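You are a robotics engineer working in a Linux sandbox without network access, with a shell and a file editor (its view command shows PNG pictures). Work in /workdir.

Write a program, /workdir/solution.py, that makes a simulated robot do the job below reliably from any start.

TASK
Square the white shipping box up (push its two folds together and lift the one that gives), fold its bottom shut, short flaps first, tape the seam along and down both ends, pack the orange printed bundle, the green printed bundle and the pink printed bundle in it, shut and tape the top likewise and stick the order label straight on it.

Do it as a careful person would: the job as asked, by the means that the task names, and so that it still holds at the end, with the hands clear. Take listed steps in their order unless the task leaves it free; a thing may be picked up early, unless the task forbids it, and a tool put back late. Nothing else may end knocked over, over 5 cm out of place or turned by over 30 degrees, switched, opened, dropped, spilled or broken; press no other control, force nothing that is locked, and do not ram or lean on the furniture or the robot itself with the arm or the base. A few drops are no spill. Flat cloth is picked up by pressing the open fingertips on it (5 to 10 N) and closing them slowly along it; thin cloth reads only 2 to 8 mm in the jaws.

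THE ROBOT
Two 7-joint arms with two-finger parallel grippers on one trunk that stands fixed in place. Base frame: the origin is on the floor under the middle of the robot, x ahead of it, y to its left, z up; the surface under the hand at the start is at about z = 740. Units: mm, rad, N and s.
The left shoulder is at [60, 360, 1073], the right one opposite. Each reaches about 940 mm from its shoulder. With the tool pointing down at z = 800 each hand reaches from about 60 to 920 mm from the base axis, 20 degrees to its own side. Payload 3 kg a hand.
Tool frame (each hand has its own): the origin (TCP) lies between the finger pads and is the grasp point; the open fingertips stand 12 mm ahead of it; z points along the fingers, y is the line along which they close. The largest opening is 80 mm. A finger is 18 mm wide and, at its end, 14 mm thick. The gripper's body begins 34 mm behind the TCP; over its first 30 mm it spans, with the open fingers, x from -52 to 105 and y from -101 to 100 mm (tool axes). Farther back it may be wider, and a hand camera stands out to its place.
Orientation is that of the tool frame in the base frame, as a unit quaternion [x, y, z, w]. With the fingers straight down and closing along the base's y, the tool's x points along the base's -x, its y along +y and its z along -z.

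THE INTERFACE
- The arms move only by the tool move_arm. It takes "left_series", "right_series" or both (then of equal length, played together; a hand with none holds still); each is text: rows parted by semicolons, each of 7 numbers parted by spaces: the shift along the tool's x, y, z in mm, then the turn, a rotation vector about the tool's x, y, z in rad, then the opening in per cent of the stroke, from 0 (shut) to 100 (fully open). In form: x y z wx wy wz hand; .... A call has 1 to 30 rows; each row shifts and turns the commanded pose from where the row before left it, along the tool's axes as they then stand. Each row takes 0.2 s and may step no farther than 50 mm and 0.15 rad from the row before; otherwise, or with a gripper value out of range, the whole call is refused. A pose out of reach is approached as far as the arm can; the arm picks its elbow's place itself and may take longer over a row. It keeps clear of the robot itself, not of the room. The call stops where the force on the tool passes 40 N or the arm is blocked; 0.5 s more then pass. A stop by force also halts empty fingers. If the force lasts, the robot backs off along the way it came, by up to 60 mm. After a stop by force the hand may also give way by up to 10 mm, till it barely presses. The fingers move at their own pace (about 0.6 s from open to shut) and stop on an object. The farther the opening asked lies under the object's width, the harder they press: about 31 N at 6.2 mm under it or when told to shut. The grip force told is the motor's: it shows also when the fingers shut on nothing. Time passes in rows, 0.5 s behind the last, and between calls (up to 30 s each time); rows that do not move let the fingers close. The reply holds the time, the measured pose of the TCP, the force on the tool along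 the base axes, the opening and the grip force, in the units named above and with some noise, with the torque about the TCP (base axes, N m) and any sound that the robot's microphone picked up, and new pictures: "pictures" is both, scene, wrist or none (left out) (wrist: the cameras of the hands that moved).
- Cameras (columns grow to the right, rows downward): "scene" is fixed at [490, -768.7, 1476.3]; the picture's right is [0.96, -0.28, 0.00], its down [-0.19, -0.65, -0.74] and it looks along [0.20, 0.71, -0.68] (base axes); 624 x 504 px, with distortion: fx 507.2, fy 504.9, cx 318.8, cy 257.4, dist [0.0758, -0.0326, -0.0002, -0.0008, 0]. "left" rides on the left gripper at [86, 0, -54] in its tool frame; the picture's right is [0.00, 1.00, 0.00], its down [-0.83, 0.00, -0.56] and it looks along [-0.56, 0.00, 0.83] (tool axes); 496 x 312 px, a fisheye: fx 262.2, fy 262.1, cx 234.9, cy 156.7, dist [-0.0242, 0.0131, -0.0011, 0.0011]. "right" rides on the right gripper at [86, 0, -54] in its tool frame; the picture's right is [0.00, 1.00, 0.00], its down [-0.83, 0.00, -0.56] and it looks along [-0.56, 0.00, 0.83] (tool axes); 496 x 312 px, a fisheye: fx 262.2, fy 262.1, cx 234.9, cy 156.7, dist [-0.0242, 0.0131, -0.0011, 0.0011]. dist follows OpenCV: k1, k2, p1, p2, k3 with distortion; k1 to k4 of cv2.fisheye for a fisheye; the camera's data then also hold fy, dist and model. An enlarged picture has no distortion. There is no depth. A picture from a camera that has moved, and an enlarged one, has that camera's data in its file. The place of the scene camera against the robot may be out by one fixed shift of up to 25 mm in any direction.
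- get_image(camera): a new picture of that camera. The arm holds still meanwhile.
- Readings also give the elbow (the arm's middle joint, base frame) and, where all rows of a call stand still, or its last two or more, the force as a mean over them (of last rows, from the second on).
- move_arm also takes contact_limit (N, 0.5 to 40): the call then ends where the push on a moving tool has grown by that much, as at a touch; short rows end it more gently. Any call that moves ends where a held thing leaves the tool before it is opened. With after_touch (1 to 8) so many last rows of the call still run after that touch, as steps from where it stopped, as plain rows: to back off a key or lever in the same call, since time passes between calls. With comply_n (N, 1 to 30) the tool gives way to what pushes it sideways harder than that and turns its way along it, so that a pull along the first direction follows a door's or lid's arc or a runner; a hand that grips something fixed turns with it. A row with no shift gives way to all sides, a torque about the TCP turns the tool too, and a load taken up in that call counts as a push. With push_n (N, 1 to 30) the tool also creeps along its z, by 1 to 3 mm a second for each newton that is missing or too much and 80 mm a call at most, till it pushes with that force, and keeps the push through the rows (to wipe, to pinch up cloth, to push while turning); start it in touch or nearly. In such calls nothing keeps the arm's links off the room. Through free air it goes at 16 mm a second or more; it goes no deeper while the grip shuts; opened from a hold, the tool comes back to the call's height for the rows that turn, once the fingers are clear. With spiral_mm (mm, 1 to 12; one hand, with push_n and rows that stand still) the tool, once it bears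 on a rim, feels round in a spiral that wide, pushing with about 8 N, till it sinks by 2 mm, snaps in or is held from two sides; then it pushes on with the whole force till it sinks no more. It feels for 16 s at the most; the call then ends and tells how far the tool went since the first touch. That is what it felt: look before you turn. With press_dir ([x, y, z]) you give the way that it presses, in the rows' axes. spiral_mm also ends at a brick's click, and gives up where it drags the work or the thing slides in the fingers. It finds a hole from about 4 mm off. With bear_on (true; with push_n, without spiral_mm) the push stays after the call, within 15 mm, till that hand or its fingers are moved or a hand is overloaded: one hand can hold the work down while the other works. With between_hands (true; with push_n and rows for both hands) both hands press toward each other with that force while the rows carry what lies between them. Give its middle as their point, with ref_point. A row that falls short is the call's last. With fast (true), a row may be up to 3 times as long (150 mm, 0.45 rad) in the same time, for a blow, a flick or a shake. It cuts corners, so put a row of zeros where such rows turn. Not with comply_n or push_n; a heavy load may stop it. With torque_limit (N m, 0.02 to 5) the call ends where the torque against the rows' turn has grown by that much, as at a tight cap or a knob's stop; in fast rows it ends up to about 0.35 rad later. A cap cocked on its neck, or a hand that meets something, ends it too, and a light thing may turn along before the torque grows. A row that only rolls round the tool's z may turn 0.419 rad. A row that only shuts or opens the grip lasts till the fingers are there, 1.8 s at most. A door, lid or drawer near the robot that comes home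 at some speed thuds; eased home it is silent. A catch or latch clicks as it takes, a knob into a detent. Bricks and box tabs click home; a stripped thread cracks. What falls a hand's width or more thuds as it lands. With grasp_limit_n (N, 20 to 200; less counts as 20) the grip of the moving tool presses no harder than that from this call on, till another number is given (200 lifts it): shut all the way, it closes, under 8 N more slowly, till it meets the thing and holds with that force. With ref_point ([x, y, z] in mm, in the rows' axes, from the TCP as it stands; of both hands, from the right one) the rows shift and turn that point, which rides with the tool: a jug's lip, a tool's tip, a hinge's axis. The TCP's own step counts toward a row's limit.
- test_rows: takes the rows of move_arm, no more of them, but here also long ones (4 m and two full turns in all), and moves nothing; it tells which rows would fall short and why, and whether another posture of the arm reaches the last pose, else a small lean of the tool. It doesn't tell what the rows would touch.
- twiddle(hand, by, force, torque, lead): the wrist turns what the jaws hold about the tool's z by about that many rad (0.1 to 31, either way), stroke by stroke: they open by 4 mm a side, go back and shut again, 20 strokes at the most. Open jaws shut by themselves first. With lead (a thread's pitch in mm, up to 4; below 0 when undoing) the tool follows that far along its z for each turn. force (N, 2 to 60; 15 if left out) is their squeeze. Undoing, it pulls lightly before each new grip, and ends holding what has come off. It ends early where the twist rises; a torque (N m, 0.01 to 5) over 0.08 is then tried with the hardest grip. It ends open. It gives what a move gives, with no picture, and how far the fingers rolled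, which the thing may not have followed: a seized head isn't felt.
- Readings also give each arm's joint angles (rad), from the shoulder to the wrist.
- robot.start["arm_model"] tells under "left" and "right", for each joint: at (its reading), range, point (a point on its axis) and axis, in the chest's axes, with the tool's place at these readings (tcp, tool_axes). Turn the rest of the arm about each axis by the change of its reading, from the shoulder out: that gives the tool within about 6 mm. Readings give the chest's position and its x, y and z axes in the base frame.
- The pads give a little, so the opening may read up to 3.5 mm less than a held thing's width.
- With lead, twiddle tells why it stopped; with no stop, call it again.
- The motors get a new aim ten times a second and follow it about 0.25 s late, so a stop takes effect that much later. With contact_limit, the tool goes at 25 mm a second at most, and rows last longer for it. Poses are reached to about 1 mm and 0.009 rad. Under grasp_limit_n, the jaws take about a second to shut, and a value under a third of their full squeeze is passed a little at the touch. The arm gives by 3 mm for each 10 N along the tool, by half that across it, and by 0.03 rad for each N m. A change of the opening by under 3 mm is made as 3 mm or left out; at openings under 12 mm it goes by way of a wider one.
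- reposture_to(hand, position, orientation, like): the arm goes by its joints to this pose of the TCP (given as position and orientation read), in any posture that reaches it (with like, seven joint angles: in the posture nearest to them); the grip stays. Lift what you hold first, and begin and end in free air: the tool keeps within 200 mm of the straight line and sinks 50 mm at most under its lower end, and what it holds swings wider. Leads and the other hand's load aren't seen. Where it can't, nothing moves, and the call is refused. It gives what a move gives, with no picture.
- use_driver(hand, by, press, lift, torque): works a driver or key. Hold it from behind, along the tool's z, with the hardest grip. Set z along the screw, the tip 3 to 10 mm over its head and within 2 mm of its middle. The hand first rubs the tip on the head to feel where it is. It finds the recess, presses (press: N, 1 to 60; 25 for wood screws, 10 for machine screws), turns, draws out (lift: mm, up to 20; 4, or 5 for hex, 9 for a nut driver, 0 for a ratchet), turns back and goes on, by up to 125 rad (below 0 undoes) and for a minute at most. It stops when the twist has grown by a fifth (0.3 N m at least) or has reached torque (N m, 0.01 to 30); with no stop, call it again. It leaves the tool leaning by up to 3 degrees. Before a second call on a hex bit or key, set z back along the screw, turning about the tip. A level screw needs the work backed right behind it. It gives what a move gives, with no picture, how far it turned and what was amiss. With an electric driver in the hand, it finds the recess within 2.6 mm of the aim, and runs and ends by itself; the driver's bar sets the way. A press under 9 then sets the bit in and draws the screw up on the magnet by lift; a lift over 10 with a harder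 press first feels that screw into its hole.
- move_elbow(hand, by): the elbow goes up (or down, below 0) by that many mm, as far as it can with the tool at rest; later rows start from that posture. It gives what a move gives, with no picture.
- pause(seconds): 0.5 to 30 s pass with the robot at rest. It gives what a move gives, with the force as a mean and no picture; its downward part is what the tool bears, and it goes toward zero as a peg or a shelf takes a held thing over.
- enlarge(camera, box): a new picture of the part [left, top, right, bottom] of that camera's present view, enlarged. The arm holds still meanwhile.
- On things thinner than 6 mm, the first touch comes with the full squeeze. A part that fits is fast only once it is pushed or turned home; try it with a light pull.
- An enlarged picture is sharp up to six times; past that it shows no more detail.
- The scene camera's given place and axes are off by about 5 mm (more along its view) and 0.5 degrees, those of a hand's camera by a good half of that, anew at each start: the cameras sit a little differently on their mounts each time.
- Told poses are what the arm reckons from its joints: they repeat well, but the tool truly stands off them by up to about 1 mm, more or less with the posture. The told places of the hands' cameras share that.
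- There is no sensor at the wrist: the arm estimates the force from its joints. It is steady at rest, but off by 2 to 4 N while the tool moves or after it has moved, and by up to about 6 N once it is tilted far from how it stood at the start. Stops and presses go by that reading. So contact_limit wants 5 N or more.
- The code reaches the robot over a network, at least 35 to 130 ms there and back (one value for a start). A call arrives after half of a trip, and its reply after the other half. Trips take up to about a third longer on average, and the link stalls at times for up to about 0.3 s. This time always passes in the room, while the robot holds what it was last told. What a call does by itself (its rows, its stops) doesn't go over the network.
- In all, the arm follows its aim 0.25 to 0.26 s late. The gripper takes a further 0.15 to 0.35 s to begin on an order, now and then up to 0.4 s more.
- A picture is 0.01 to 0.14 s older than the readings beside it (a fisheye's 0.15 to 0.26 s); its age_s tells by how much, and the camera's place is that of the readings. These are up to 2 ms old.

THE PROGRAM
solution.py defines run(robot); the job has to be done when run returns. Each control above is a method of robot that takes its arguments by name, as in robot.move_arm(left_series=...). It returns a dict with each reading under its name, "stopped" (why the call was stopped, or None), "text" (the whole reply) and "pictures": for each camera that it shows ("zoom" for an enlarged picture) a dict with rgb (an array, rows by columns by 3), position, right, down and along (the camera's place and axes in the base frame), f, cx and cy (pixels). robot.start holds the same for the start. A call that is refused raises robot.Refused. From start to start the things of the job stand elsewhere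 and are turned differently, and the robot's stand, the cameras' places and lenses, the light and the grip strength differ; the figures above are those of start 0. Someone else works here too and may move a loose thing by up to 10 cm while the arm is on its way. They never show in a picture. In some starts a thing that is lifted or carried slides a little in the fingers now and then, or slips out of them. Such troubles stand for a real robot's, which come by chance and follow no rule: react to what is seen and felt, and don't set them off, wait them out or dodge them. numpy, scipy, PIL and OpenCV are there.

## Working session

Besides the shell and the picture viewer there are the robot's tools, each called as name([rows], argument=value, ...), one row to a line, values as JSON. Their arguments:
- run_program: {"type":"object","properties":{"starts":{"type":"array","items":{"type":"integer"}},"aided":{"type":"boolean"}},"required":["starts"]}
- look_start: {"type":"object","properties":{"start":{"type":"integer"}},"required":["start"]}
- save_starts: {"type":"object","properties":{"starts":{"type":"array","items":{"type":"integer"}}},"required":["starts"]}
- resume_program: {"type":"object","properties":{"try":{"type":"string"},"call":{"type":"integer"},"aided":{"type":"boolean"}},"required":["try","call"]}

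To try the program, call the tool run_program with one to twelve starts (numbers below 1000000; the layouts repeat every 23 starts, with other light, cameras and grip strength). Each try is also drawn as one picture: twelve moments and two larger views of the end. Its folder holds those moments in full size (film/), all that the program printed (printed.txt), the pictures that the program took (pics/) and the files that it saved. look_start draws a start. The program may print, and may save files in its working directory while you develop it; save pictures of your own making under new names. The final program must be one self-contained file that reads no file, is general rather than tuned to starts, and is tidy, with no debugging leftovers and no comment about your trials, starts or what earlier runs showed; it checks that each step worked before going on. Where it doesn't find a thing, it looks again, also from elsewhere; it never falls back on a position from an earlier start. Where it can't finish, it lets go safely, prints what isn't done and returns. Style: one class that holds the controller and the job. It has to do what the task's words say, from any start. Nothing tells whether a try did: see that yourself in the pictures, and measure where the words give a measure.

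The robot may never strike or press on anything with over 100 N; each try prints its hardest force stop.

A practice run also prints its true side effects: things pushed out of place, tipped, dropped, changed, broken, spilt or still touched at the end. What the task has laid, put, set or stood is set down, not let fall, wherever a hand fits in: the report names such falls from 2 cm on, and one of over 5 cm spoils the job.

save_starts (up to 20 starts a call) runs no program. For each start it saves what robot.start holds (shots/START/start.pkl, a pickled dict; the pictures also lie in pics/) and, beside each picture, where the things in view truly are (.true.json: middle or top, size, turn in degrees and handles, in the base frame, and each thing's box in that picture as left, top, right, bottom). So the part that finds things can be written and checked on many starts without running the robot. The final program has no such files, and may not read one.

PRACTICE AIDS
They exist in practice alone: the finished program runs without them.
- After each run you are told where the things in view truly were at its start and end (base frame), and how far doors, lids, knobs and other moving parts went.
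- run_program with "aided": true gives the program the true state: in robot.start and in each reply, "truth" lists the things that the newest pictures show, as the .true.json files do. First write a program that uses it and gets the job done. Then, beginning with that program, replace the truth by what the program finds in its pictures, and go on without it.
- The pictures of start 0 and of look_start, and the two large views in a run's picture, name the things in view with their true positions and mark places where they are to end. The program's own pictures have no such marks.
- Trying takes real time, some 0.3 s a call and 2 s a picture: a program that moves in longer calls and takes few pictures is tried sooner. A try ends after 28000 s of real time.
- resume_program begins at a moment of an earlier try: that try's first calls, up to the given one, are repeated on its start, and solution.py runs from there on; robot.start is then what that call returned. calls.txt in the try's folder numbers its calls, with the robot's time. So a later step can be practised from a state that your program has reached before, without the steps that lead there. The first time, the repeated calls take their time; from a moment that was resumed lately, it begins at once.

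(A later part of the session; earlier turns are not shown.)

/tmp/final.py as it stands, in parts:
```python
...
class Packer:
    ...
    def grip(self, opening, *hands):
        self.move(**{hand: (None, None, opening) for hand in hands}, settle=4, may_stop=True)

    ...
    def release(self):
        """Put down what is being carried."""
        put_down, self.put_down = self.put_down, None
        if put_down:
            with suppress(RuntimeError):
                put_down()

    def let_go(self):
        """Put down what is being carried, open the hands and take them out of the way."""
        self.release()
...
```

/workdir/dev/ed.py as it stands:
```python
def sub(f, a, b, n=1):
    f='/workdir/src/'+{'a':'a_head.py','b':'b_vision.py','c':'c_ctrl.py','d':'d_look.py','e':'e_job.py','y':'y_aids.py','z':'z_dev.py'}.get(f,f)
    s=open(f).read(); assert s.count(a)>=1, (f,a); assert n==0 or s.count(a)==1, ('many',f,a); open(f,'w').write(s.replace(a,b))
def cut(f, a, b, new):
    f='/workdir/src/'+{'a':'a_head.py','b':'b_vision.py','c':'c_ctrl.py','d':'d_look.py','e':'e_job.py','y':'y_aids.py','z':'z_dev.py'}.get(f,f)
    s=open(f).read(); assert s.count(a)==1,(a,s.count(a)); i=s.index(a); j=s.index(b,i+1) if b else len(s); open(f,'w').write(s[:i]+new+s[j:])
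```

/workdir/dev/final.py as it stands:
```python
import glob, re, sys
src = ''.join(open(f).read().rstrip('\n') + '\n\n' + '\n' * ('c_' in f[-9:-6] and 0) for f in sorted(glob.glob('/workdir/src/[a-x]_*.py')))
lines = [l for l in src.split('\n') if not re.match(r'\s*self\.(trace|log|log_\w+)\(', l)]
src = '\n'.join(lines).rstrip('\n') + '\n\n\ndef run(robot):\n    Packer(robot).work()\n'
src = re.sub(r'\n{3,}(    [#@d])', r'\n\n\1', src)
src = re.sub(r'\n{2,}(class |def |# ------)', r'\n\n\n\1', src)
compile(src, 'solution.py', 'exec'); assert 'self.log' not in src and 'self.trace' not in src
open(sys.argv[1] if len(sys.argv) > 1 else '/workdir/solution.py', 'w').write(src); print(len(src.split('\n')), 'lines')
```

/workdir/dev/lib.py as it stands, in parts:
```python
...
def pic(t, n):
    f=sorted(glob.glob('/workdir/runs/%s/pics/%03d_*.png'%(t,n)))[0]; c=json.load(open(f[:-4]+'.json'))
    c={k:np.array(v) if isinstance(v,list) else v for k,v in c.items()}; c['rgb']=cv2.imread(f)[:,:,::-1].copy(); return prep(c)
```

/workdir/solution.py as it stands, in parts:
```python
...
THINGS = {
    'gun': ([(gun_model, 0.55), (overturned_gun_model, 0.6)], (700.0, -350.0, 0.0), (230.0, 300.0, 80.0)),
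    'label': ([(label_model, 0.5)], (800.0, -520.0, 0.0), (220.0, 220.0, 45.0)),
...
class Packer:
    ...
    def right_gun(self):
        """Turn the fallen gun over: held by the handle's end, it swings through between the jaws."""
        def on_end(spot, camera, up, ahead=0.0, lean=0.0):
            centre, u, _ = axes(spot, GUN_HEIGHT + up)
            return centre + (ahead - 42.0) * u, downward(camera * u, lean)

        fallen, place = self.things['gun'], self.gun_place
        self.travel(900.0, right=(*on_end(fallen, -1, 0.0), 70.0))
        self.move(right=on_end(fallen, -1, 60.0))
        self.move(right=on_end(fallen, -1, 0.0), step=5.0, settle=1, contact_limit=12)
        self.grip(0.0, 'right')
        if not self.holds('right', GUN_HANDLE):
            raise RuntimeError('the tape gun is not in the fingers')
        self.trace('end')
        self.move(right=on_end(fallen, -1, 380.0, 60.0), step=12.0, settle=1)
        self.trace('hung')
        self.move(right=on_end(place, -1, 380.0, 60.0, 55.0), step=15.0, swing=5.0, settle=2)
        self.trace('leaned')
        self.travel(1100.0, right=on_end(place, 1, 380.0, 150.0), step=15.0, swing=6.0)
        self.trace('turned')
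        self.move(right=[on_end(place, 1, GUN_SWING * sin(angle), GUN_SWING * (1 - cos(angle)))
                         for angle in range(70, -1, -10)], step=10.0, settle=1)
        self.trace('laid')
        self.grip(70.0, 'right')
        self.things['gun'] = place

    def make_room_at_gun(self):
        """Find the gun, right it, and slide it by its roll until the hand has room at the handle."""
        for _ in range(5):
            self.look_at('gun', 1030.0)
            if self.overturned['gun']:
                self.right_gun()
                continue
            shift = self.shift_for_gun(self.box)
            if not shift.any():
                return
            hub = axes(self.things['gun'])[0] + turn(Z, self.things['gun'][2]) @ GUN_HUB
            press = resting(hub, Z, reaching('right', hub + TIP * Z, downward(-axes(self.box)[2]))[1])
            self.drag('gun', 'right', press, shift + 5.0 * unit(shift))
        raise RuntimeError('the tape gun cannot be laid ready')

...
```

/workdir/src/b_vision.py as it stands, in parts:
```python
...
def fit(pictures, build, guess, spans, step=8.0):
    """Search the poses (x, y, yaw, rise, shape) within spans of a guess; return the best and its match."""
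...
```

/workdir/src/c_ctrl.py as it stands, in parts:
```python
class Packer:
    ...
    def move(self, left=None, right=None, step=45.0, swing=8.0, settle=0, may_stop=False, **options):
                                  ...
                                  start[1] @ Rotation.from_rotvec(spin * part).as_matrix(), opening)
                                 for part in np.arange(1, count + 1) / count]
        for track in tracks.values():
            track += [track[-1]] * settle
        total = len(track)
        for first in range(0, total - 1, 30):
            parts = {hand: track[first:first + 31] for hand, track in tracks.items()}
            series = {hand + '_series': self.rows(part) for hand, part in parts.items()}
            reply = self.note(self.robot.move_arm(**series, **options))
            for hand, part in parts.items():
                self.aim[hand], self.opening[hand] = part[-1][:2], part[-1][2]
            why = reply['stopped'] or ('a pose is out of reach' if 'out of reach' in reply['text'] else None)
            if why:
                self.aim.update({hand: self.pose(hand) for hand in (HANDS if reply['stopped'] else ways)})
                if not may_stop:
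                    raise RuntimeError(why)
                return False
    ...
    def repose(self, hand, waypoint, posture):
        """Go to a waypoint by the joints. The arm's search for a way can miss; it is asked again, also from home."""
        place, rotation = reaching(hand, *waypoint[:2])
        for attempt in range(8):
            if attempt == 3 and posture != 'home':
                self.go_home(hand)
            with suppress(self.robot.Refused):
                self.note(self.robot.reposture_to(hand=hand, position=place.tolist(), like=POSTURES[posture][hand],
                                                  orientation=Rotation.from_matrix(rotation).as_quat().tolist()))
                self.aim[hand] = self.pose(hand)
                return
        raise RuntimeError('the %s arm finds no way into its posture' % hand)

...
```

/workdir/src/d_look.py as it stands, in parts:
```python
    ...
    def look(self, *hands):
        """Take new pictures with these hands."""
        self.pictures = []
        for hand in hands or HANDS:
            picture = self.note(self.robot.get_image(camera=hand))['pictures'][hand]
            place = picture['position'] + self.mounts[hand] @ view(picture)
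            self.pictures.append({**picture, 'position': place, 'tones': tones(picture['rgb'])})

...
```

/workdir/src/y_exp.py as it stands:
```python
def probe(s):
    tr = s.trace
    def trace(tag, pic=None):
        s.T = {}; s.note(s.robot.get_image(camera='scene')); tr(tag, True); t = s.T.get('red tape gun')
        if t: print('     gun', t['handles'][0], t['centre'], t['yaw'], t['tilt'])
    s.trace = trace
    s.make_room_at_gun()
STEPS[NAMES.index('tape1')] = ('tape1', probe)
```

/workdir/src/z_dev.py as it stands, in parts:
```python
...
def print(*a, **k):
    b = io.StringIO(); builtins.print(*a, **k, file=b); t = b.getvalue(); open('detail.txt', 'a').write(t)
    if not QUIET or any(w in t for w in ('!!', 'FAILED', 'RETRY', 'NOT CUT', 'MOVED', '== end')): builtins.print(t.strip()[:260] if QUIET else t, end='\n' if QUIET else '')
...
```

```bash
cd /workdir/dev && cat > tmp_a.py <<'E'
from lib import *
import os
for s in range(53,63):
    t='108_start%d'%s
    fs=sorted(glob.glob('/workdir/runs/%s/pics/*_right.png'%t))
    ns=[int(os.path.basename(f)[:3]) for f in fs]
    first=[n for n in ns if n>2][0]
    c=pic(t,first)
    g,q=fit([c],gun_model,[700,-350,0,0,0],[230,300,80,0,0])
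    out=['%.2f/%.2f'%(q,fit([c],overturned_gun_model,[700,-350,0,0,0],[230,300,80,0,0])[1])]
    for n in ns:
        c=pic(t,n)
        if abs(c['position'][2]-1084)<8 and np.linalg.norm(c['position'][:2]-g[:2]+[86,0])<60:
            a=fit([c],gun_model,[*g[:3],0,0],[136,136,80,0,0])[1]; b=fit([c],overturned_gun_model,[*g[:3],0,0],[136,136,80,0,0])[1]
            out.append('%d:%.2f/%.2f'%(n,a,b))
    print(s,*out)
E
timeout 550 python3 tmp_a.py
```

```text
53 0.99/0.40 111:1.00/0.40 169:1.00/0.40 323:1.00/0.40 376:1.00/0.42
54 0.99/0.40 110:1.00/0.44 168:1.00/0.40 325:1.00/0.41 378:1.00/0.43
55 0.99/0.41 110:1.00/0.45 119:1.00/0.43 173:0.49/0.96
56 0.99/0.40 111:1.00/0.41 120:1.00/0.42 129:1.00/0.43
57 0.99/0.40 111:0.99/0.40 167:0.99/0.41 368:0.99/0.41 419:0.99/0.42
58 0.99/0.42 110:1.00/0.40 168:1.00/0.41 322:1.00/0.44 373:1.00/0.41
59 0.99/0.50 110:1.00/0.48 119:1.00/0.47 172:1.00/0.43 326:1.00/0.45 376:1.00/0.44
60 0.98/0.44 110:1.00/0.43 119:1.00/0.40 173:1.00/0.43
61 0.99/0.43 110:0.99/0.40 119:1.00/0.43 128:1.00/0.42 137:1.00/0.42
62 0.96/0.40 110:0.99/0.43 119:0.99/0.40 175:0.99/0.40 333:0.99/0.40 384:0.99/0.42
```

```bash
cd /workdir/dev && cat > tmp_e.py <<'E'
from ed import *
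sub('b',"[(gun_model, 0.55), (overturned_gun_model, 0.6)]","[(gun_model, 0.68), (overturned_gun_model, 0.68)]")
sub('e',"380.0, 60.0, 55.0)","380.0, 60.0, 60.0)")
sub('e',"""                self.right_gun()
                continue
""","""                with suppress(RuntimeError):
                    self.right_gun()
                self.grip(70.0, 'right')
                continue
""")
sub('e',"""        self.trace('laid')
        self.grip(70.0, 'right')
        self.things['gun'] = place
""","""        self.trace('laid')
        self.things['gun'] = place
""")
E
python3 tmp_e.py && cd .. && cp src/y_exp.py dev/y_exp_right.py && : > src/y_exp.py && python3 dev/final.py && awk 'length>120' solution.py | head; cp solution.py dev/final_114.py
```

```text
1626 lines
```

run_program(starts=[63,64,65,66,67,68,69,70,71,72], aided=false)

```text
start 63: the program ran to its end; ended at 803 s after 335 calls; force stops 0; side effects: none; picture: runs/114_start63/film.png
truly, at the start (base frame, mm): white shipping box middle [679.0, -3.0, 742.0], turned -85.0 degrees; orange printed bundle middle [758.0, 202.0, 754.0], turned -1.0 degrees; white shipping box inside top [640.0, -6.0, 823.0], turned -85.0 degrees; green printed bundle middle [782.0, 281.0, 754.0], turned -2.0 degrees; pink printed bundle middle [839.0, 389.0, 754.0], turned -16.0 degrees; order label middle [785.0, -551.0, 815.0], turned -85.0 degrees; white shipping box back bottom flap middle [606.0, -169.0, 751.0], turned to 0.0 degrees (shut 90.0, open 0.0); white shipping box back wall middle [692.0, -162.0, 751.0], turned to 178.0 degrees (shut 90.0, open 0.0); white shipping box right bottom flap middle [614.0, -224.0, 745.0], turned to -0.0 degrees (shut 90.0, open 0.0); white shipping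 box right wall middle [697.0, -217.0, 745.0], turned to 2.0 degrees (shut 90.0, open 0.0); white shipping box front bottom flap middle [593.0, -10.0, 742.0], turned to 0.0 degrees (shut 90.0, open 0.0); white shipping box back top flap middle [778.0, -155.0, 751.0], turned to 0.0 degrees (shut 90.0, open 0.0); white shipping box left bottom flap middle [593.0, 46.0, 748.0], turned to 0.0 degrees (shut 90.0, open 0.0); white shipping box right top flap middle [779.0, -210.0, 745.0], turned to -0.0 degrees (shut 90.0, open 0.0); white shipping box left wall middle [675.0, 52.0, 748.0], turned to 2.0 degrees (shut 90.0, open 0.0); white shipping box front top flap middle [765.0, 4.0, 742.0], turned to 0.0 degrees (shut 90.0, open 0.0)
truly, at the end (base frame, mm): white shipping box middle [671.0, -137.0, 787.0], turned 162.0 degrees; orange printed bundle middle [711.0, -9.0, 761.0], turned 162.0 degrees; white shipping box inside top [696.0, -59.0, 748.0], turned 162.0 degrees; green printed bundle middle [694.0, -48.0, 761.0], turned -18.0 degrees; pink printed bundle middle [788.0, 234.0, 754.0], turned -92.0 degrees; order label middle [785.0, -551.0, 815.0], turned -85.0 degrees; white shipping box front top flap middle [658.0, -175.0, 841.0], turned to -79.4 degrees (shut 90.0, open 0.0); white shipping box right top flap middle [565.0, -16.0, 870.0], turned to -0.0 degrees (shut 90.0, open 0.0); white shipping box back top flap middle [731.0, 57.0, 842.0], turned to -76.7 degrees (shut 90.0, open 0.0); white shipping box right wall middle [565.0, -16.0, 787.0], turned to 88.9 degrees (shut 90.0, open 0.0); white shipping box left top flap middle [825.0, -101.0, 870.0], turned to 0.0 degrees (shut 90.0, open 0.0)
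truly, parts that move: white shipping box back bottom flap turns from 90 (shut) to 0 (open) degrees: 0 at the start, -0.2 to 90.5 on the way, 90.2 at the end; white shipping box back wall turns from 90 (shut) to 0 (open) degrees: 178 at the start, 45 to 178 on the way, 91.1 at the end; white shipping box right bottom flap turns from 90 (shut) to 0 (open) degrees: -0 at the start, -0 to 156.1 on the way, 90 at the end; white shipping box right wall turns from 90 (shut) to 0 (open) degrees: 2 at the start, 2 to 135 on the way, 88.9 at the end; white shipping box front bottom flap turns from 90 (shut) to 0 (open) degrees: 0 at the start, -0.1 to 90.4 on the way, 90.3 at the end; white shipping box back top flap turns from 90 (shut) to 0 (open) degrees: 0 at the start, -144.7 to 1.2 on the way, -76.7 at the end; white shipping box left bottom flap turns from 90 (shut) to 0 (open) degrees: 0 at the start, 0 to 148.8 on the way, 90 at the end; white shipping box right top flap turns from 90 (shut) to 0 (open) degrees: -0 at the start, -0 to -0 on the way, -0 at the end
Could not pack the pink bundle: the pink bundle is not in the fingers.
Not done: pack the pink bundle, fold the short top flaps, fold the long top flaps, tape the top, stick the label on, take the hands away.

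start 64: the program ran to its end; ended at 1060 s after 405 calls; force stops 0; side effects: none; picture: runs/114_start64/film.png
truly, at the start (base frame, mm): orange printed bundle middle [764.0, 314.0, 754.0], turned -2.0 degrees; white shipping box inside top [673.0, 103.0, 823.0], turned -87.0 degrees; green printed bundle middle [761.0, 396.0, 754.0], turned -1.0 degrees; pink printed bundle middle [815.0, 539.0, 754.0], turned 26.0 degrees; order label middle [883.0, -445.0, 815.0], turned -112.0 degrees; white shipping box back bottom flap middle [635.0, -60.0, 751.0], turned to 0.0 degrees (shut 90.0, open 0.0); white shipping box right bottom flap middle [642.0, -114.0, 745.0], turned to -0.0 degrees (shut 90.0, open 0.0); white shipping box back wall middle [721.0, -55.0, 751.0], turned to 178.0 degrees (shut 90.0, open 0.0); white shipping box right wall middle [725.0, -110.0, 745.0], turned to 2.0 degrees (shut 90.0, open 0.0); white shipping box front bottom flap middle [626.0, 100.0, 742.0], turned to 0.0 degrees (shut 90.0, open 0.0); white shipping box left bottom flap middle [627.0, 155.0, 748.0], turned to 0.0 degrees (shut 90.0, open 0.0); white shipping box back top flap middle [808.0, -50.0, 751.0], turned to 0.0 degrees (shut 90.0, open 0.0); red tape gun middle [772.0, -263.0, 769.0], turned 11.0 degrees; white shipping box left wall middle [709.0, 160.0, 748.0], turned to 2.0 degrees (shut 90.0, open 0.0); white shipping box front top flap middle [798.0, 110.0, 742.0], turned to 0.0 degrees (shut 90.0, open 0.0)
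truly, at the end (base frame, mm): white shipping box middle [659.0, -72.0, 787.0], turned 166.0 degrees; order label middle [668.0, -30.0, 835.0], turned -103.0 degrees; white shipping box right top flap middle [583.0, 31.0, 829.0], turned to 89.9 degrees (shut 90.0, open 0.0); white shipping box back top flap middle [685.0, 48.0, 833.0], turned to 90.2 degrees (shut 90.0, open 0.0); white shipping box front top flap middle [668.0, -33.0, 833.0], turned to 90.2 degrees (shut 90.0, open 0.0); white shipping box right wall middle [544.0, 40.0, 787.0], turned to 88.8 degrees (shut 90.0, open 0.0); white shipping box back wall middle [695.0, 87.0, 787.0], turned to 91.2 degrees (shut 90.0, open 0.0)
truly, parts that move: white shipping box back bottom flap turns from 90 (shut) to 0 (open) degrees: 0 at the start, -0.2 to 90.5 on the way, 90 at the end; white shipping box right bottom flap turns from 90 (shut) to 0 (open) degrees: -0 at the start, -0 to 154.7 on the way, 89.7 at the end; white shipping box back wall turns from 90 (shut) to 0 (open) degrees: 178 at the start, 45 to 178 on the way, 91.2 at the end; white shipping box right wall turns from 90 (shut) to 0 (open) degrees: 2 at the start, 2 to 135 on the way, 88.8 at the end; white shipping box front bottom flap turns from 90 (shut) to 0 (open) degrees: 0 at the start, -0.2 to 90.4 on the way, 90 at the end; white shipping box left bottom flap turns from 90 (shut) to 0 (open) degrees: 0 at the start, 0 to 152.2 on the way, 89.7 at the end; white shipping box back top flap turns from 90 (shut) to 0 (open) degrees: 0 at the start, -143.4 to 90.3 on the way, 90.2 at the end; white shipping box left wall turns from 90 (shut) to 0 (open) degrees: 2 at the start, 2 to 135 on the way, 88.8 at the end
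The box is packed, taped and labelled.

start 65: the program ran to its end; ended at 1030 s after 390 calls; force stops 0; side effects: none; picture: runs/114_start65/film.png
truly, at the start (base frame, mm): white shipping box middle [682.0, -6.0, 742.0], turned -83.0 degrees; orange printed bundle middle [747.0, 210.0, 754.0], turned 3.0 degrees; white shipping box inside top [642.0, -11.0, 823.0], turned -83.0 degrees; green printed bundle middle [927.0, 296.0, 754.0], turned -178.0 degrees; pink printed bundle middle [785.0, 449.0, 754.0], turned -8.0 degrees; order label middle [737.0, -538.0, 815.0], turned -81.0 degrees; white shipping box back bottom flap middle [615.0, -175.0, 751.0], turned to 0.0 degrees (shut 90.0, open 0.0); white shipping box front bottom flap middle [596.0, -16.0, 742.0], turned to 0.0 degrees (shut 90.0, open 0.0); white shipping box back wall middle [700.0, -165.0, 751.0], turned to 178.0 degrees (shut 90.0, open 0.0); white shipping box left bottom flap middle [593.0, 39.0, 748.0], turned to 0.0 degrees (shut 90.0, open 0.0); white shipping box left wall middle [675.0, 49.0, 748.0], turned to 2.0 degrees (shut 90.0, open 0.0); white shipping box back top flap middle [786.0, -155.0, 751.0], turned to 0.0 degrees (shut 90.0, open 0.0); white shipping box front top flap middle [767.0, 4.0, 742.0], turned to 0.0 degrees (shut 90.0, open 0.0); white shipping box left top flap middle [757.0, 59.0, 748.0], turned to 0.0 degrees (shut 90.0, open 0.0); red tape gun middle [802.0, -348.0, 769.0], turned -9.0 degrees
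truly, at the end (base frame, mm): white shipping box middle [667.0, -147.0, 787.0], turned 166.0 degrees; order label middle [673.0, -101.0, 835.0], turned -104.0 degrees; white shipping box front top flap middle [677.0, -107.0, 833.0], turned to 90.2 degrees (shut 90.0, open 0.0); white shipping box right top flap middle [593.0, -43.0, 829.0], turned to 89.9 degrees (shut 90.0, open 0.0); white shipping box right wall middle [554.0, -33.0, 787.0], turned to 89.6 degrees (shut 90.0, open 0.0); white shipping box back top flap middle [696.0, -27.0, 833.0], turned to 90.2 degrees (shut 90.0, open 0.0); white shipping box left top flap middle [780.0, -91.0, 829.0], turned to 89.9 degrees (shut 90.0, open 0.0)
truly, parts that move: white shipping box back bottom flap turns from 90 (shut) to 0 (open) degrees: 0 at the start, -0.2 to 90.5 on the way, 90 at the end; white shipping box front bottom flap turns from 90 (shut) to 0 (open) degrees: 0 at the start, -0.2 to 90.5 on the way, 90 at the end; white shipping box back wall turns from 90 (shut) to 0 (open) degrees: 178 at the start, 45 to 178 on the way, 90.4 at the end; white shipping box left bottom flap turns from 90 (shut) to 0 (open) degrees: 0 at the start, 0 to 152.2 on the way, 89.7 at the end; white shipping box left wall turns from 90 (shut) to 0 (open) degrees: 2 at the start, 2 to 135 on the way, 89.6 at the end; white shipping box back top flap turns from 90 (shut) to 0 (open) degrees: 0 at the start, -144.9 to 90.3 on the way, 90.2 at the end; white shipping box front top flap turns from 90 (shut) to 0 (open) degrees: 0 at the start, -148.3 to 90.3 on the way, 90.2 at the end; white shipping box left top flap turns from 90 (shut) to 0 (open) degrees: 0 at the start, 0 to 124.8 on the way, 89.9 at the end
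The box is packed, taped and labelled.

start 66: the program ran to its end; ended at 947 s after 320 calls; force stops 0; side effects: none; picture: runs/114_start66/film.png
truly, at the start (base frame, mm): white shipping box middle [650.0, 159.0, 742.0], turned -66.0 degrees; orange printed bundle middle [795.0, 350.0, 754.0], turned -2.0 degrees; white shipping box inside top [614.0, 143.0, 823.0], turned -66.0 degrees; green printed bundle middle [734.0, 437.0, 754.0], turned 10.0 degrees; pink printed bundle middle [742.0, 565.0, 754.0], turned 14.0 degrees; order label middle [896.0, -387.0, 815.0], turned -117.0 degrees; white shipping box back bottom flap middle [638.0, -22.0, 751.0], turned to 0.0 degrees (shut 90.0, open 0.0); white shipping box back wall middle [716.0, 14.0, 751.0], turned to 178.0 degrees (shut 90.0, open 0.0); white shipping box front bottom flap middle [572.0, 123.0, 742.0], turned to 0.0 degrees (shut 90.0, open 0.0); white shipping box back top flap middle [795.0, 49.0, 751.0], turned to 0.0 degrees (shut 90.0, open 0.0); white shipping box left bottom flap middle [552.0, 175.0, 748.0], turned to 0.0 degrees (shut 90.0, open 0.0); red tape gun middle [733.0, -215.0, 769.0], turned -3.0 degrees; white shipping box left wall middle [627.0, 209.0, 748.0], turned to 2.0 degrees (shut 90.0, open 0.0); white shipping box front top flap middle [729.0, 195.0, 742.0], turned to 0.0 degrees (shut 90.0, open 0.0); white shipping box left top flap middle [702.0, 243.0, 748.0], turned to 0.0 degrees (shut 90.0, open 0.0)
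truly, at the end (base frame, mm): white shipping box middle [637.0, -37.0, 787.0], turned 167.0 degrees; orange printed bundle middle [666.0, 88.0, 761.0], turned 167.0 degrees; white shipping box inside top [655.0, 43.0, 748.0], turned 167.0 degrees; green printed bundle middle [654.0, 53.0, 768.0], turned -14.0 degrees; pink printed bundle middle [641.0, 8.0, 761.0], turned -15.0 degrees; order label middle [896.0, -387.0, 815.0], turned -117.0 degrees; white shipping box back top flap middle [682.0, 161.0, 842.0], turned to -77.8 degrees (shut 90.0, open 0.0); white shipping box right top flap middle [559.0, 66.0, 842.0], turned to 71.2 degrees (shut 90.0, open 0.0); white shipping box front top flap middle [627.0, -76.0, 841.0], turned to -78.7 degrees (shut 90.0, open 0.0); white shipping box right wall middle [522.0, 75.0, 787.0], turned to 89.5 degrees (shut 90.0, open 0.0); white shipping box back wall middle [673.0, 123.0, 787.0], turned to 90.5 degrees (shut 90.0, open 0.0); red tape gun middle [733.0, -217.0, 769.0], turned -3.0 degrees
truly, parts that move: white shipping box back bottom flap turns from 90 (shut) to 0 (open) degrees: 0 at the start, -0.2 to 90.5 on the way, 90 at the end; white shipping box back wall turns from 90 (shut) to 0 (open) degrees: 178 at the start, 45 to 178 on the way, 90.5 at the end; white shipping box front bottom flap turns from 90 (shut) to 0 (open) degrees: 0 at the start, 0 to 90.4 on the way, 90 at the end; white shipping box back top flap turns from 90 (shut) to 0 (open) degrees: 0 at the start, -146.4 to 1.1 on the way, -77.8 at the end; white shipping box left bottom flap turns from 90 (shut) to 0 (open) degrees: 0 at the start, 0 to 152 on the way, 89.8 at the end; white shipping box left wall turns from 90 (shut)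 to 0 (open) degrees: 2 at the start, 2 to 135 on the way, 89.5 at the end; white shipping box front top flap turns from 90 (shut) to 0 (open) degrees: 0 at the start, -147.8 to 2 on the way, -78.7 at the end; white shipping box left top flap turns from 90 (shut) to 0 (open) degrees: 0 at the start, 0 to 118.3 on the way, 71.2 at the end
Could not fold the short top flaps: it has no effect.
Not done: fold the short top flaps, fold the long top flaps, tape the top, stick the label on, take the hands away.

start 67: the program ran to its end; ended at 1075 s after 399 calls; force stops 0; side effects: none; picture: runs/114_start67/film.png
truly, at the start (base frame, mm): white shipping box middle [703.0, 137.0, 742.0], turned -87.0 degrees; orange printed bundle middle [804.0, 373.0, 754.0], turned -171.0 degrees; white shipping box inside top [663.0, 135.0, 823.0], turned -87.0 degrees; green printed bundle middle [850.0, 547.0, 754.0], turned -170.0 degrees; pink printed bundle middle [789.0, 459.0, 754.0], turned 4.0 degrees; order label middle [880.0, -433.0, 815.0], turned -87.0 degrees; white shipping box right bottom flap middle [630.0, -81.0, 745.0], turned to -0.0 degrees (shut 90.0, open 0.0); white shipping box back bottom flap middle [624.0, -27.0, 751.0], turned to 0.0 degrees (shut 90.0, open 0.0); white shipping box back wall middle [710.0, -23.0, 751.0], turned to 178.0 degrees (shut 90.0, open 0.0); red tape gun middle [803.0, -258.0, 769.0], turned -10.0 degrees; white shipping box back top flap middle [796.0, -19.0, 751.0], turned to 0.0 degrees (shut 90.0, open 0.0); white shipping box front bottom flap middle [616.0, 133.0, 742.0], turned to 0.0 degrees (shut 90.0, open 0.0)
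truly, at the end (base frame, mm): white shipping box middle [663.0, -84.0, 787.0], turned 164.0 degrees; order label middle [685.0, -42.0, 835.0], turned -107.0 degrees; white shipping box right top flap middle [594.0, 22.0, 829.0], turned to 89.9 degrees (shut 90.0, open 0.0); white shipping box front top flap middle [675.0, -45.0, 833.0], turned to 90.2 degrees (shut 90.0, open 0.0); white shipping box right wall middle [555.0, 33.0, 787.0], turned to 89.9 degrees (shut 90.0, open 0.0); white shipping box back top flap middle [698.0, 34.0, 833.0], turned to 90.2 degrees (shut 90.0, open 0.0)
truly, parts that move: white shipping box right bottom flap turns from 90 (shut) to 0 (open) degrees: -0 at the start, -0 to 151.6 on the way, 89.8 at the end; white shipping box back bottom flap turns from 90 (shut) to 0 (open) degrees: 0 at the start, 0 to 90.4 on the way, 90 at the end; white shipping box back wall turns from 90 (shut) to 0 (open) degrees: 178 at the start, 45 to 178 on the way, 90.1 at the end; white shipping box back top flap turns from 90 (shut) to 0 (open) degrees: 0 at the start, -144.3 to 90.3 on the way, 90.2 at the end; white shipping box front bottom flap turns from 90 (shut) to 0 (open) degrees: 0 at the start, 0 to 90.4 on the way, 90 at the end; white shipping box left bottom flap turns from 90 (shut) to 0 (open) degrees: 0 at the start, 0 to 151.9 on the way, 89.7 at the end; white shipping box left wall turns from 90 (shut) to 0 (open) degrees: 2 at the start, 2 to 135 on the way, 89.9 at the end; white shipping box left top flap turns from 90 (shut) to 0 (open) degrees: 0 at the start, 0 to 123.9 on the way, 89.9 at the end
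The box is packed, taped and labelled.

start 68: the program ran to its end; ended at 1078 s after 408 calls; force stops 0; side effects: none; picture: runs/114_start68/film.png
truly, at the start (base frame, mm): white shipping box middle [753.0, 74.0, 742.0], turned -91.0 degrees; orange printed bundle middle [723.0, 264.0, 754.0], turned -8.0 degrees; white shipping box inside top [714.0, 75.0, 823.0], turned -91.0 degrees; green printed bundle middle [734.0, 340.0, 754.0], turned -1.0 degrees; pink printed bundle middle [716.0, 411.0, 754.0], turned 4.0 degrees; order label middle [820.0, -483.0, 815.0], turned -113.0 degrees; red tape gun middle [712.0, -311.0, 769.0], turned 9.0 degrees; white shipping box back bottom flap middle [663.0, -83.0, 751.0], turned to 0.0 degrees (shut 90.0, open 0.0); white shipping box back wall middle [750.0, -86.0, 751.0], turned to 178.0 degrees (shut 90.0, open 0.0); white shipping box back top flap middle [836.0, -88.0, 751.0], turned to 0.0 degrees (shut 90.0, open 0.0); white shipping box left bottom flap middle [672.0, 131.0, 748.0], turned to 0.0 degrees (shut 90.0, open 0.0); white shipping box front bottom flap middle [667.0, 76.0, 742.0], turned to 0.0 degrees (shut 90.0, open 0.0); white shipping box left wall middle [755.0, 129.0, 748.0], turned to 2.0 degrees (shut 90.0, open 0.0); white shipping box front top flap middle [840.0, 72.0, 742.0], turned to 0.0 degrees (shut 90.0, open 0.0)
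truly, at the end (base frame, mm): white shipping box middle [643.0, -118.0, 787.0], turned 170.0 degrees; order label middle [641.0, -73.0, 835.0], turned -99.0 degrees; white shipping box front top flap middle [650.0, -78.0, 833.0], turned to 90.2 degrees (shut 90.0, open 0.0); white shipping box right top flap middle [560.0, -19.0, 829.0], turned to 89.9 degrees (shut 90.0, open 0.0); red tape gun middle [709.0, -309.0, 769.0], turned 10.0 degrees; white shipping box back top flap middle [660.0, 4.0, 833.0], turned to 90.2 degrees (shut 90.0, open 0.0); white shipping box right wall middle [520.0, -13.0, 787.0], turned to 88.6 degrees (shut 90.0, open 0.0)
truly, parts that move: white shipping box back bottom flap turns from 90 (shut) to 0 (open) degrees: 0 at the start, -0.4 to 90.4 on the way, 90 at the end; white shipping box back wall turns from 90 (shut) to 0 (open) degrees: 178 at the start, 45 to 178 on the way, 91.4 at the end; white shipping box back top flap turns from 90 (shut) to 0 (open) degrees: 0 at the start, -146.8 to 90.3 on the way, 90.2 at the end; white shipping box left bottom flap turns from 90 (shut) to 0 (open) degrees: 0 at the start, 0 to 151.2 on the way, 89.7 at the end; white shipping box front bottom flap turns from 90 (shut) to 0 (open) degrees: 0 at the start, -0.2 to 90.4 on the way, 90 at the end; white shipping box left wall turns from 90 (shut) to 0 (open) degrees: 2 at the start, 2 to 135 on the way, 88.6 at the end; white shipping box front top flap turns from 90 (shut) to 0 (open) degrees: 0 at the start, -147.6 to 90.3 on the way, 90.2 at the end; white shipping box left top flap turns from 90 (shut) to 0 (open) degrees: 0 at the start, 0 to 124.1 on the way, 89.9 at the end
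The box is packed, taped and labelled.

start 69: the program ran to its end; ended at 1080 s after 411 calls; force stops 1, the hardest at 40 N; side effects: none; picture: runs/114_start69/film.png
truly, at the start (base frame, mm): orange printed bundle middle [728.0, 265.0, 754.0], turned 1.0 degrees; white shipping box inside top [663.0, 70.0, 823.0], turned -90.0 degrees; green printed bundle middle [734.0, 340.0, 754.0], turned -1.0 degrees; pink printed bundle middle [692.0, 502.0, 754.0], turned 147.0 degrees; order label middle [773.0, -465.0, 815.0], turned -90.0 degrees; white shipping box back bottom flap middle [617.0, -90.0, 751.0], turned to 0.0 degrees (shut 90.0, open 0.0); white shipping box back wall middle [703.0, -90.0, 751.0], turned to 178.0 degrees (shut 90.0, open 0.0); white shipping box front bottom flap middle [617.0, 70.0, 742.0], turned to 0.0 degrees (shut 90.0, open 0.0); white shipping box back top flap middle [789.0, -90.0, 751.0], turned to 0.0 degrees (shut 90.0, open 0.0); white shipping box left bottom flap middle [621.0, 125.0, 748.0], turned to 0.0 degrees (shut 90.0, open 0.0); white shipping box left wall middle [703.0, 125.0, 748.0], turned to 2.0 degrees (shut 90.0, open 0.0); red tape gun middle [742.0, -326.0, 769.0], turned 2.0 degrees; white shipping box front top flap middle [789.0, 70.0, 742.0], turned to 0.0 degrees (shut 90.0, open 0.0); white shipping box left top flap middle [785.0, 125.0, 748.0], turned to 0.0 degrees (shut 90.0, open 0.0)
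truly, at the end (base frame, mm): white shipping box middle [633.0, -107.0, 787.0], turned 168.0 degrees; order label middle [641.0, -64.0, 835.0], turned -101.0 degrees; white shipping box front top flap middle [642.0, -67.0, 833.0], turned to 90.2 degrees (shut 90.0, open 0.0); white shipping box right top flap middle [556.0, -7.0, 829.0], turned to 89.9 degrees (shut 90.0, open 0.0); red tape gun middle [716.0, -304.0, 769.0], turned 3.0 degrees; white shipping box back top flap middle [658.0, 14.0, 833.0], turned to 90.2 degrees (shut 90.0, open 0.0); white shipping box back wall middle [666.0, 54.0, 787.0], turned to 90.3 degrees (shut 90.0, open 0.0)
truly, parts that move: white shipping box back bottom flap turns from 90 (shut) to 0 (open) degrees: 0 at the start, -0.2 to 90.5 on the way, 90 at the end; white shipping box back wall turns from 90 (shut) to 0 (open) degrees: 178 at the start, 45 to 178 on the way, 90.3 at the end; white shipping box front bottom flap turns from 90 (shut) to 0 (open) degrees: 0 at the start, 0 to 90.5 on the way, 90 at the end; white shipping box back top flap turns from 90 (shut) to 0 (open) degrees: 0 at the start, -144.7 to 90.3 on the way, 90.2 at the end; white shipping box left bottom flap turns from 90 (shut) to 0 (open) degrees: 0 at the start, 0 to 152.3 on the way, 89.7 at the end; white shipping box left wall turns from 90 (shut) to 0 (open) degrees: 2 at the start, 2 to 135 on the way, 89.7 at the end; white shipping box front top flap turns from 90 (shut) to 0 (open) degrees: 0 at the start, -150.3 to 90.3 on the way, 90.2 at the end; white shipping box left top flap turns from 90 (shut) to 0 (open) degrees: 0 at the start, 0 to 107.6 on the way, 89.9 at the end
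The box is packed, taped and labelled.

start 70: the program ran to its end; ended at 1030 s after 392 calls; force stops 0; side effects: none; picture: runs/114_start70/film.png
truly, at the start (base frame, mm): orange printed bundle middle [696.0, 145.0, 754.0], turned 5.0 degrees; white shipping box inside top [615.0, -69.0, 823.0], turned -96.0 degrees; green printed bundle middle [728.0, 234.0, 754.0], turned -3.0 degrees; pink printed bundle middle [723.0, 315.0, 754.0], turned 6.0 degrees; order label middle [711.0, -589.0, 815.0], turned -100.0 degrees; white shipping box back bottom flap middle [552.0, -223.0, 751.0], turned to 0.0 degrees (shut 90.0, open 0.0); white shipping box back wall middle [638.0, -232.0, 751.0], turned to 178.0 degrees (shut 90.0, open 0.0); white shipping box back top flap middle [724.0, -241.0, 751.0], turned to 0.0 degrees (shut 90.0, open 0.0); white shipping box front bottom flap middle [569.0, -64.0, 742.0], turned to 0.0 degrees (shut 90.0, open 0.0); red tape gun middle [795.0, -412.0, 769.0], turned -2.0 degrees; white shipping box left bottom flap middle [578.0, -10.0, 748.0], turned to 0.0 degrees (shut 90.0, open 0.0); white shipping box front top flap middle [740.0, -82.0, 742.0], turned to 0.0 degrees (shut 90.0, open 0.0); white shipping box left wall middle [660.0, -18.0, 748.0], turned to 2.0 degrees (shut 90.0, open 0.0); white shipping box left top flap middle [742.0, -27.0, 748.0], turned to 0.0 degrees (shut 90.0, open 0.0); label feeder middle [737.0, -594.0, 777.0], turned -100.0 degrees
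truly, at the end (base frame, mm): white shipping box middle [630.0, -190.0, 787.0], turned 163.0 degrees; order label middle [646.0, -150.0, 835.0], turned -107.0 degrees; white shipping box front top flap middle [642.0, -151.0, 833.0], turned to 90.2 degrees (shut 90.0, open 0.0); white shipping box right top flap middle [561.0, -82.0, 829.0], turned to 89.9 degrees (shut 90.0, open 0.0); white shipping box back top flap middle [664.0, -72.0, 833.0], turned to 90.2 degrees (shut 90.0, open 0.0); white shipping box left top flap middle [745.0, -140.0, 829.0], turned to 89.9 degrees (shut 90.0, open 0.0); white shipping box right wall middle [522.0, -71.0, 787.0], turned to 88.9 degrees (shut 90.0, open 0.0)
truly, parts that move: white shipping box back bottom flap turns from 90 (shut) to 0 (open) degrees: 0 at the start, -0.1 to 90.5 on the way, 90 at the end; white shipping box back wall turns from 90 (shut) to 0 (open) degrees: 178 at the start, 45 to 178 on the way, 91.1 at the end; white shipping box back top flap turns from 90 (shut) to 0 (open) degrees: 0 at the start, -145.8 to 90.3 on the way, 90.2 at the end; white shipping box front bottom flap turns from 90 (shut) to 0 (open) degrees: 0 at the start, -0.2 to 90.5 on the way, 90 at the end; white shipping box left bottom flap turns from 90 (shut) to 0 (open) degrees: 0 at the start, 0 to 155 on the way, 89.7 at the end; white shipping box front top flap turns from 90 (shut) to 0 (open) degrees: 0 at the start, -148.3 to 90.3 on the way, 90.2 at the end; white shipping box left wall turns from 90 (shut) to 0 (open) degrees: 2 at the start, 2 to 135 on the way, 88.9 at the end; white shipping box left top flap turns from 90 (shut) to 0 (open) degrees: 0 at the start, 0 to 123.9 on the way, 89.9 at the end
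The box is packed, taped and labelled.

start 71: the program ran to its end; ended at 1062 s after 395 calls; force stops 0; side effects: none; picture: runs/114_start71/film.png
truly, at the start (base frame, mm): white shipping box middle [724.0, 63.0, 742.0], turned -93.0 degrees; orange printed bundle middle [747.0, 253.0, 754.0], turned -5.0 degrees; white shipping box inside top [685.0, 65.0, 823.0], turned -93.0 degrees; green printed bundle middle [790.0, 336.0, 754.0], turned 5.0 degrees; pink printed bundle middle [821.0, 405.0, 754.0], turned -180.0 degrees; order label middle [797.0, -504.0, 815.0], turned -75.0 degrees; white shipping box left bottom flap middle [644.0, 122.0, 748.0], turned to 0.0 degrees (shut 90.0, open 0.0); white shipping box right bottom flap middle [632.0, -148.0, 745.0], turned to -0.0 degrees (shut 90.0, open 0.0); red tape gun middle [751.0, -307.0, 769.0], turned 5.0 degrees; white shipping box right wall middle [714.0, -152.0, 745.0], turned to 2.0 degrees (shut 90.0, open 0.0); white shipping box back bottom flap middle [631.0, -93.0, 751.0], turned to 0.0 degrees (shut 90.0, open 0.0); white shipping box back wall middle [717.0, -97.0, 751.0], turned to 178.0 degrees (shut 90.0, open 0.0); white shipping box left wall middle [727.0, 118.0, 748.0], turned to 2.0 degrees (shut 90.0, open 0.0); white shipping box front bottom flap middle [638.0, 67.0, 742.0], turned to 0.0 degrees (shut 90.0, open 0.0); white shipping box back top flap middle [803.0, -101.0, 751.0], turned to 0.0 degrees (shut 90.0, open 0.0); white shipping box left top flap middle [809.0, 114.0, 748.0], turned to 0.0 degrees (shut 90.0, open 0.0)
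truly, at the end (base frame, mm): white shipping box middle [638.0, -114.0, 787.0], turned 168.0 degrees; order label middle [649.0, -71.0, 835.0], turned -102.0 degrees; white shipping box front top flap middle [647.0, -74.0, 833.0], turned to 90.2 degrees (shut 90.0, open 0.0); white shipping box right top flap middle [561.0, -13.0, 829.0], turned to 89.9 degrees (shut 90.0, open 0.0); white shipping box back top flap middle [663.0, 6.0, 833.0], turned to 90.2 degrees (shut 90.0, open 0.0); red tape gun middle [750.0, -304.0, 769.0], turned 5.0 degrees
truly, parts that move: white shipping box left bottom flap turns from 90 (shut) to 0 (open) degrees: 0 at the start, 0 to 151.9 on the way, 89.7 at the end; white shipping box right bottom flap turns from 90 (shut) to 0 (open) degrees: -0 at the start, -0 to 152.8 on the way, 89.7 at the end; white shipping box right wall turns from 90 (shut) to 0 (open) degrees: 2 at the start, 2 to 135 on the way, 89.2 at the end; white shipping box back bottom flap turns from 90 (shut) to 0 (open) degrees: 0 at the start, -0.2 to 90.4 on the way, 90 at the end; white shipping box back wall turns from 90 (shut) to 0 (open) degrees: 178 at the start, 45 to 178 on the way, 90.8 at the end; white shipping box left wall turns from 90 (shut) to 0 (open) degrees: 2 at the start, 2 to 135 on the way, 89.2 at the end; white shipping box front bottom flap turns from 90 (shut) to 0 (open) degrees: 0 at the start, -0.4 to 90.4 on the way, 90 at the end; white shipping box back top flap turns from 90 (shut) to 0 (open) degrees: 0 at the start, -145.2 to 90.3 on the way, 90.2 at the end
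The box is packed, taped and labelled.

start 72: the program ran to its end; ended at 379 s after 141 calls; force stops 0; side effects: none; picture: runs/114_start72/film.png
truly, at the start (base frame, mm): orange printed bundle middle [853.0, -87.0, 754.0], turned -90.0 degrees; white shipping box inside top [633.0, 48.0, 823.0], turned -89.0 degrees; green printed bundle middle [749.0, 271.0, 754.0], turned -165.0 degrees; pink printed bundle middle [842.0, 438.0, 754.0], turned -11.0 degrees; order label middle [691.0, -555.0, 815.0], turned -67.0 degrees; white shipping box back bottom flap middle [589.0, -112.0, 751.0], turned to 0.0 degrees (shut 90.0, open 0.0); white shipping box back wall middle [675.0, -111.0, 751.0], turned to 178.0 degrees (shut 90.0, open 0.0); white shipping box back top flap middle [762.0, -110.0, 751.0], turned to 0.0 degrees (shut 90.0, open 0.0); white shipping box left bottom flap middle [589.0, 103.0, 748.0], turned to 0.0 degrees (shut 90.0, open 0.0); white shipping box front bottom flap middle [586.0, 48.0, 742.0], turned to 0.0 degrees (shut 90.0, open 0.0); red tape gun middle [742.0, -357.0, 769.0], turned -1.0 degrees; white shipping box left wall middle [672.0, 104.0, 748.0], turned to 2.0 degrees (shut 90.0, open 0.0); white shipping box left top flap middle [754.0, 105.0, 748.0], turned to 0.0 degrees (shut 90.0, open 0.0); white shipping box front top flap middle [759.0, 50.0, 742.0], turned to 0.0 degrees (shut 90.0, open 0.0)
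truly, at the end (base frame, mm): white shipping box middle [638.0, -41.0, 866.0], turned -11.0 degrees; orange printed bundle middle [853.0, -87.0, 754.0], turned -90.0 degrees; white shipping box inside top [653.0, 39.0, 906.0], turned -11.0 degrees; green printed bundle middle [749.0, 271.0, 754.0], turned -165.0 degrees; pink printed bundle middle [842.0, 438.0, 754.0], turned -11.0 degrees; order label middle [691.0, -555.0, 815.0], turned -67.0 degrees; white shipping box back bottom flap middle [665.0, 87.0, 936.0], turned to 53.4 degrees (shut 90.0, open 0.0); white shipping box left bottom flap middle [560.0, 57.0, 907.0], turned to 92.2 degrees (shut 90.0, open 0.0); white shipping box left wall middle [520.0, 66.0, 866.0], turned to 89.2 degrees (shut 90.0, open 0.0); white shipping box back wall middle [671.0, 119.0, 866.0], turned to 90.8 degrees (shut 90.0, open 0.0); white shipping box front bottom flap middle [644.0, -9.0, 936.0], turned to 53.4 degrees (shut 90.0, open 0.0); white shipping box left top flap middle [520.0, 66.0, 784.0], turned to 0.0 degrees (shut 90.0, open 0.0); white shipping box back top flap middle [671.0, 118.0, 780.0], turned to 1.5 degrees (shut 90.0, open 0.0); white shipping box right bottom flap middle [749.0, 21.0, 907.0], turned to 91.6 degrees (shut 90.0, open 0.0); red tape gun middle [741.0, -339.0, 769.0], turned -1.0 degrees
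truly, parts that move: white shipping box back bottom flap turns from 90 (shut) to 0 (open) degrees: 0 at the start, -0.1 to 90.4 on the way, 53.4 at the end; white shipping box back wall turns from 90 (shut) to 0 (open) degrees: 178 at the start, 45 to 178 on the way, 90.8 at the end; white shipping box back top flap turns from 90 (shut) to 0 (open) degrees: 0 at the start, -0.2 to 1.5 on the way, 1.5 at the end; white shipping box left bottom flap turns from 90 (shut) to 0 (open) degrees: 0 at the start, 0 to 151.9 on the way, 92.2 at the end; white shipping box front bottom flap turns from 90 (shut) to 0 (open) degrees: 0 at the start, -0.4 to 90.4 on the way, 53.4 at the end; white shipping box left wall turns from 90 (shut) to 0 (open) degrees: 2 at the start, 2 to 135 on the way, 89.2 at the end; white shipping box left top flap turns from 90 (shut) to 0 (open) degrees: 0 at the start, 0 to 0 on the way, 0 at the end; white shipping box front top flap turns from 90 (shut) to 0 (open) degrees: 0 at the start, 0 to 2.1 on the way, 0.2 at the end
Could not tape the bottom: the tape gun does not meet the flaps.
Not done: tape the bottom, turn it over, spread the top flaps, pack the orange bundle, pack the green bundle, pack the pink bundle, fold the short top flaps, fold the long top flaps, tape the top, stick the label on, take the hands away.
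```

```bash
cd /workdir/runs && awk '$1>=255' 114_start63/calls.txt | awk '{printf "%s %s %s | ", $1,$2,$4}' | sed 's/move_arm/m/g; s/reposture_to/R/g; s/get_image/I/g'; echo; ls 114_start63/pics/*.png | tail -24 | xargs -n1 basename | tr '\n' ' '; ls 114_start63/film
```

```text
255 644.5 R | 256 647.1 m | 257 647.1 I | 258 648.2 m | 259 648.9 R | 260 650.3 m | 261 651.7 m | 262 656.8 m | 263 658.8 m | 264 660.1 m | 265 662.7 m | 266 667.1 m | 267 669.6 m | 268 670.8 m | 269 673.5 R | 270 674.3 R | 271 679.0 m | 272 679.1 I | 273 679.1 I | 274 680.8 m | 275 683.6 R | 276 685.7 R | 277 688.2 m | 278 688.3 I | 279 689.8 m | 280 692.4 R | 281 694.9 m | 282 694.9 I | 283 696.0 m | 284 696.8 R | 285 700.7 m | 286 702.1 m | 287 707.2 m | 288 709.6 m | 289 711.8 m | 290 713.9 m | 291 716.8 R | 292 717.6 R | 293 722.2 m | 294 722.2 I | 295 722.3 I | 296 724.0 m | 297 726.8 R | 298 728.9 R | 299 731.4 m | 300 731.4 I | 301 732.5 m | 302 733.3 R | 303 737.0 m | 304 738.4 m | 305 743.6 m | 306 746.3 m | 307 748.5 m | 308 750.6 m | 309 753.5 R | 310 754.3 R | 311 758.8 m | 312 758.9 I | 313 758.9 I | 314 760.6 m | 315 763.4 R | 316 765.5 R | 317 768.0 m | 318 768.1 I | 319 769.2 m | 320 769.9 R | 321 773.9 m | 322 775.3 m | 323 780.4 m | 324 782.4 m | 325 784.5 m | 326 786.7 m | 327 789.7 R | 328 790.5 R | 329 795.0 m | 330 795.1 I | 331 795.1 I | 332 797.6 m | 333 798.4 m | 334 801.2 R | 335 803.3 R | 
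231_right.png 238_left.png 239_right.png 244_left.png 256_left.png 257_right.png 262_left.png 267_left.png 279_right.png 287_left.png 288_right.png 293_left.png 309_left.png 310_right.png 315_left.png 320_left.png 332_left.png 333_right.png 339_left.png 351_left.png 352_right.png 358_left.png 370_left.png 371_right.png 00_0s.png
01_33s.png
02_83s.png
03_109s.png
04_140s.png
05_213s.png
06_284s.png
07_357s.png
08_445s.png
09_557s.png
10_657s.png
11_803s.png
```

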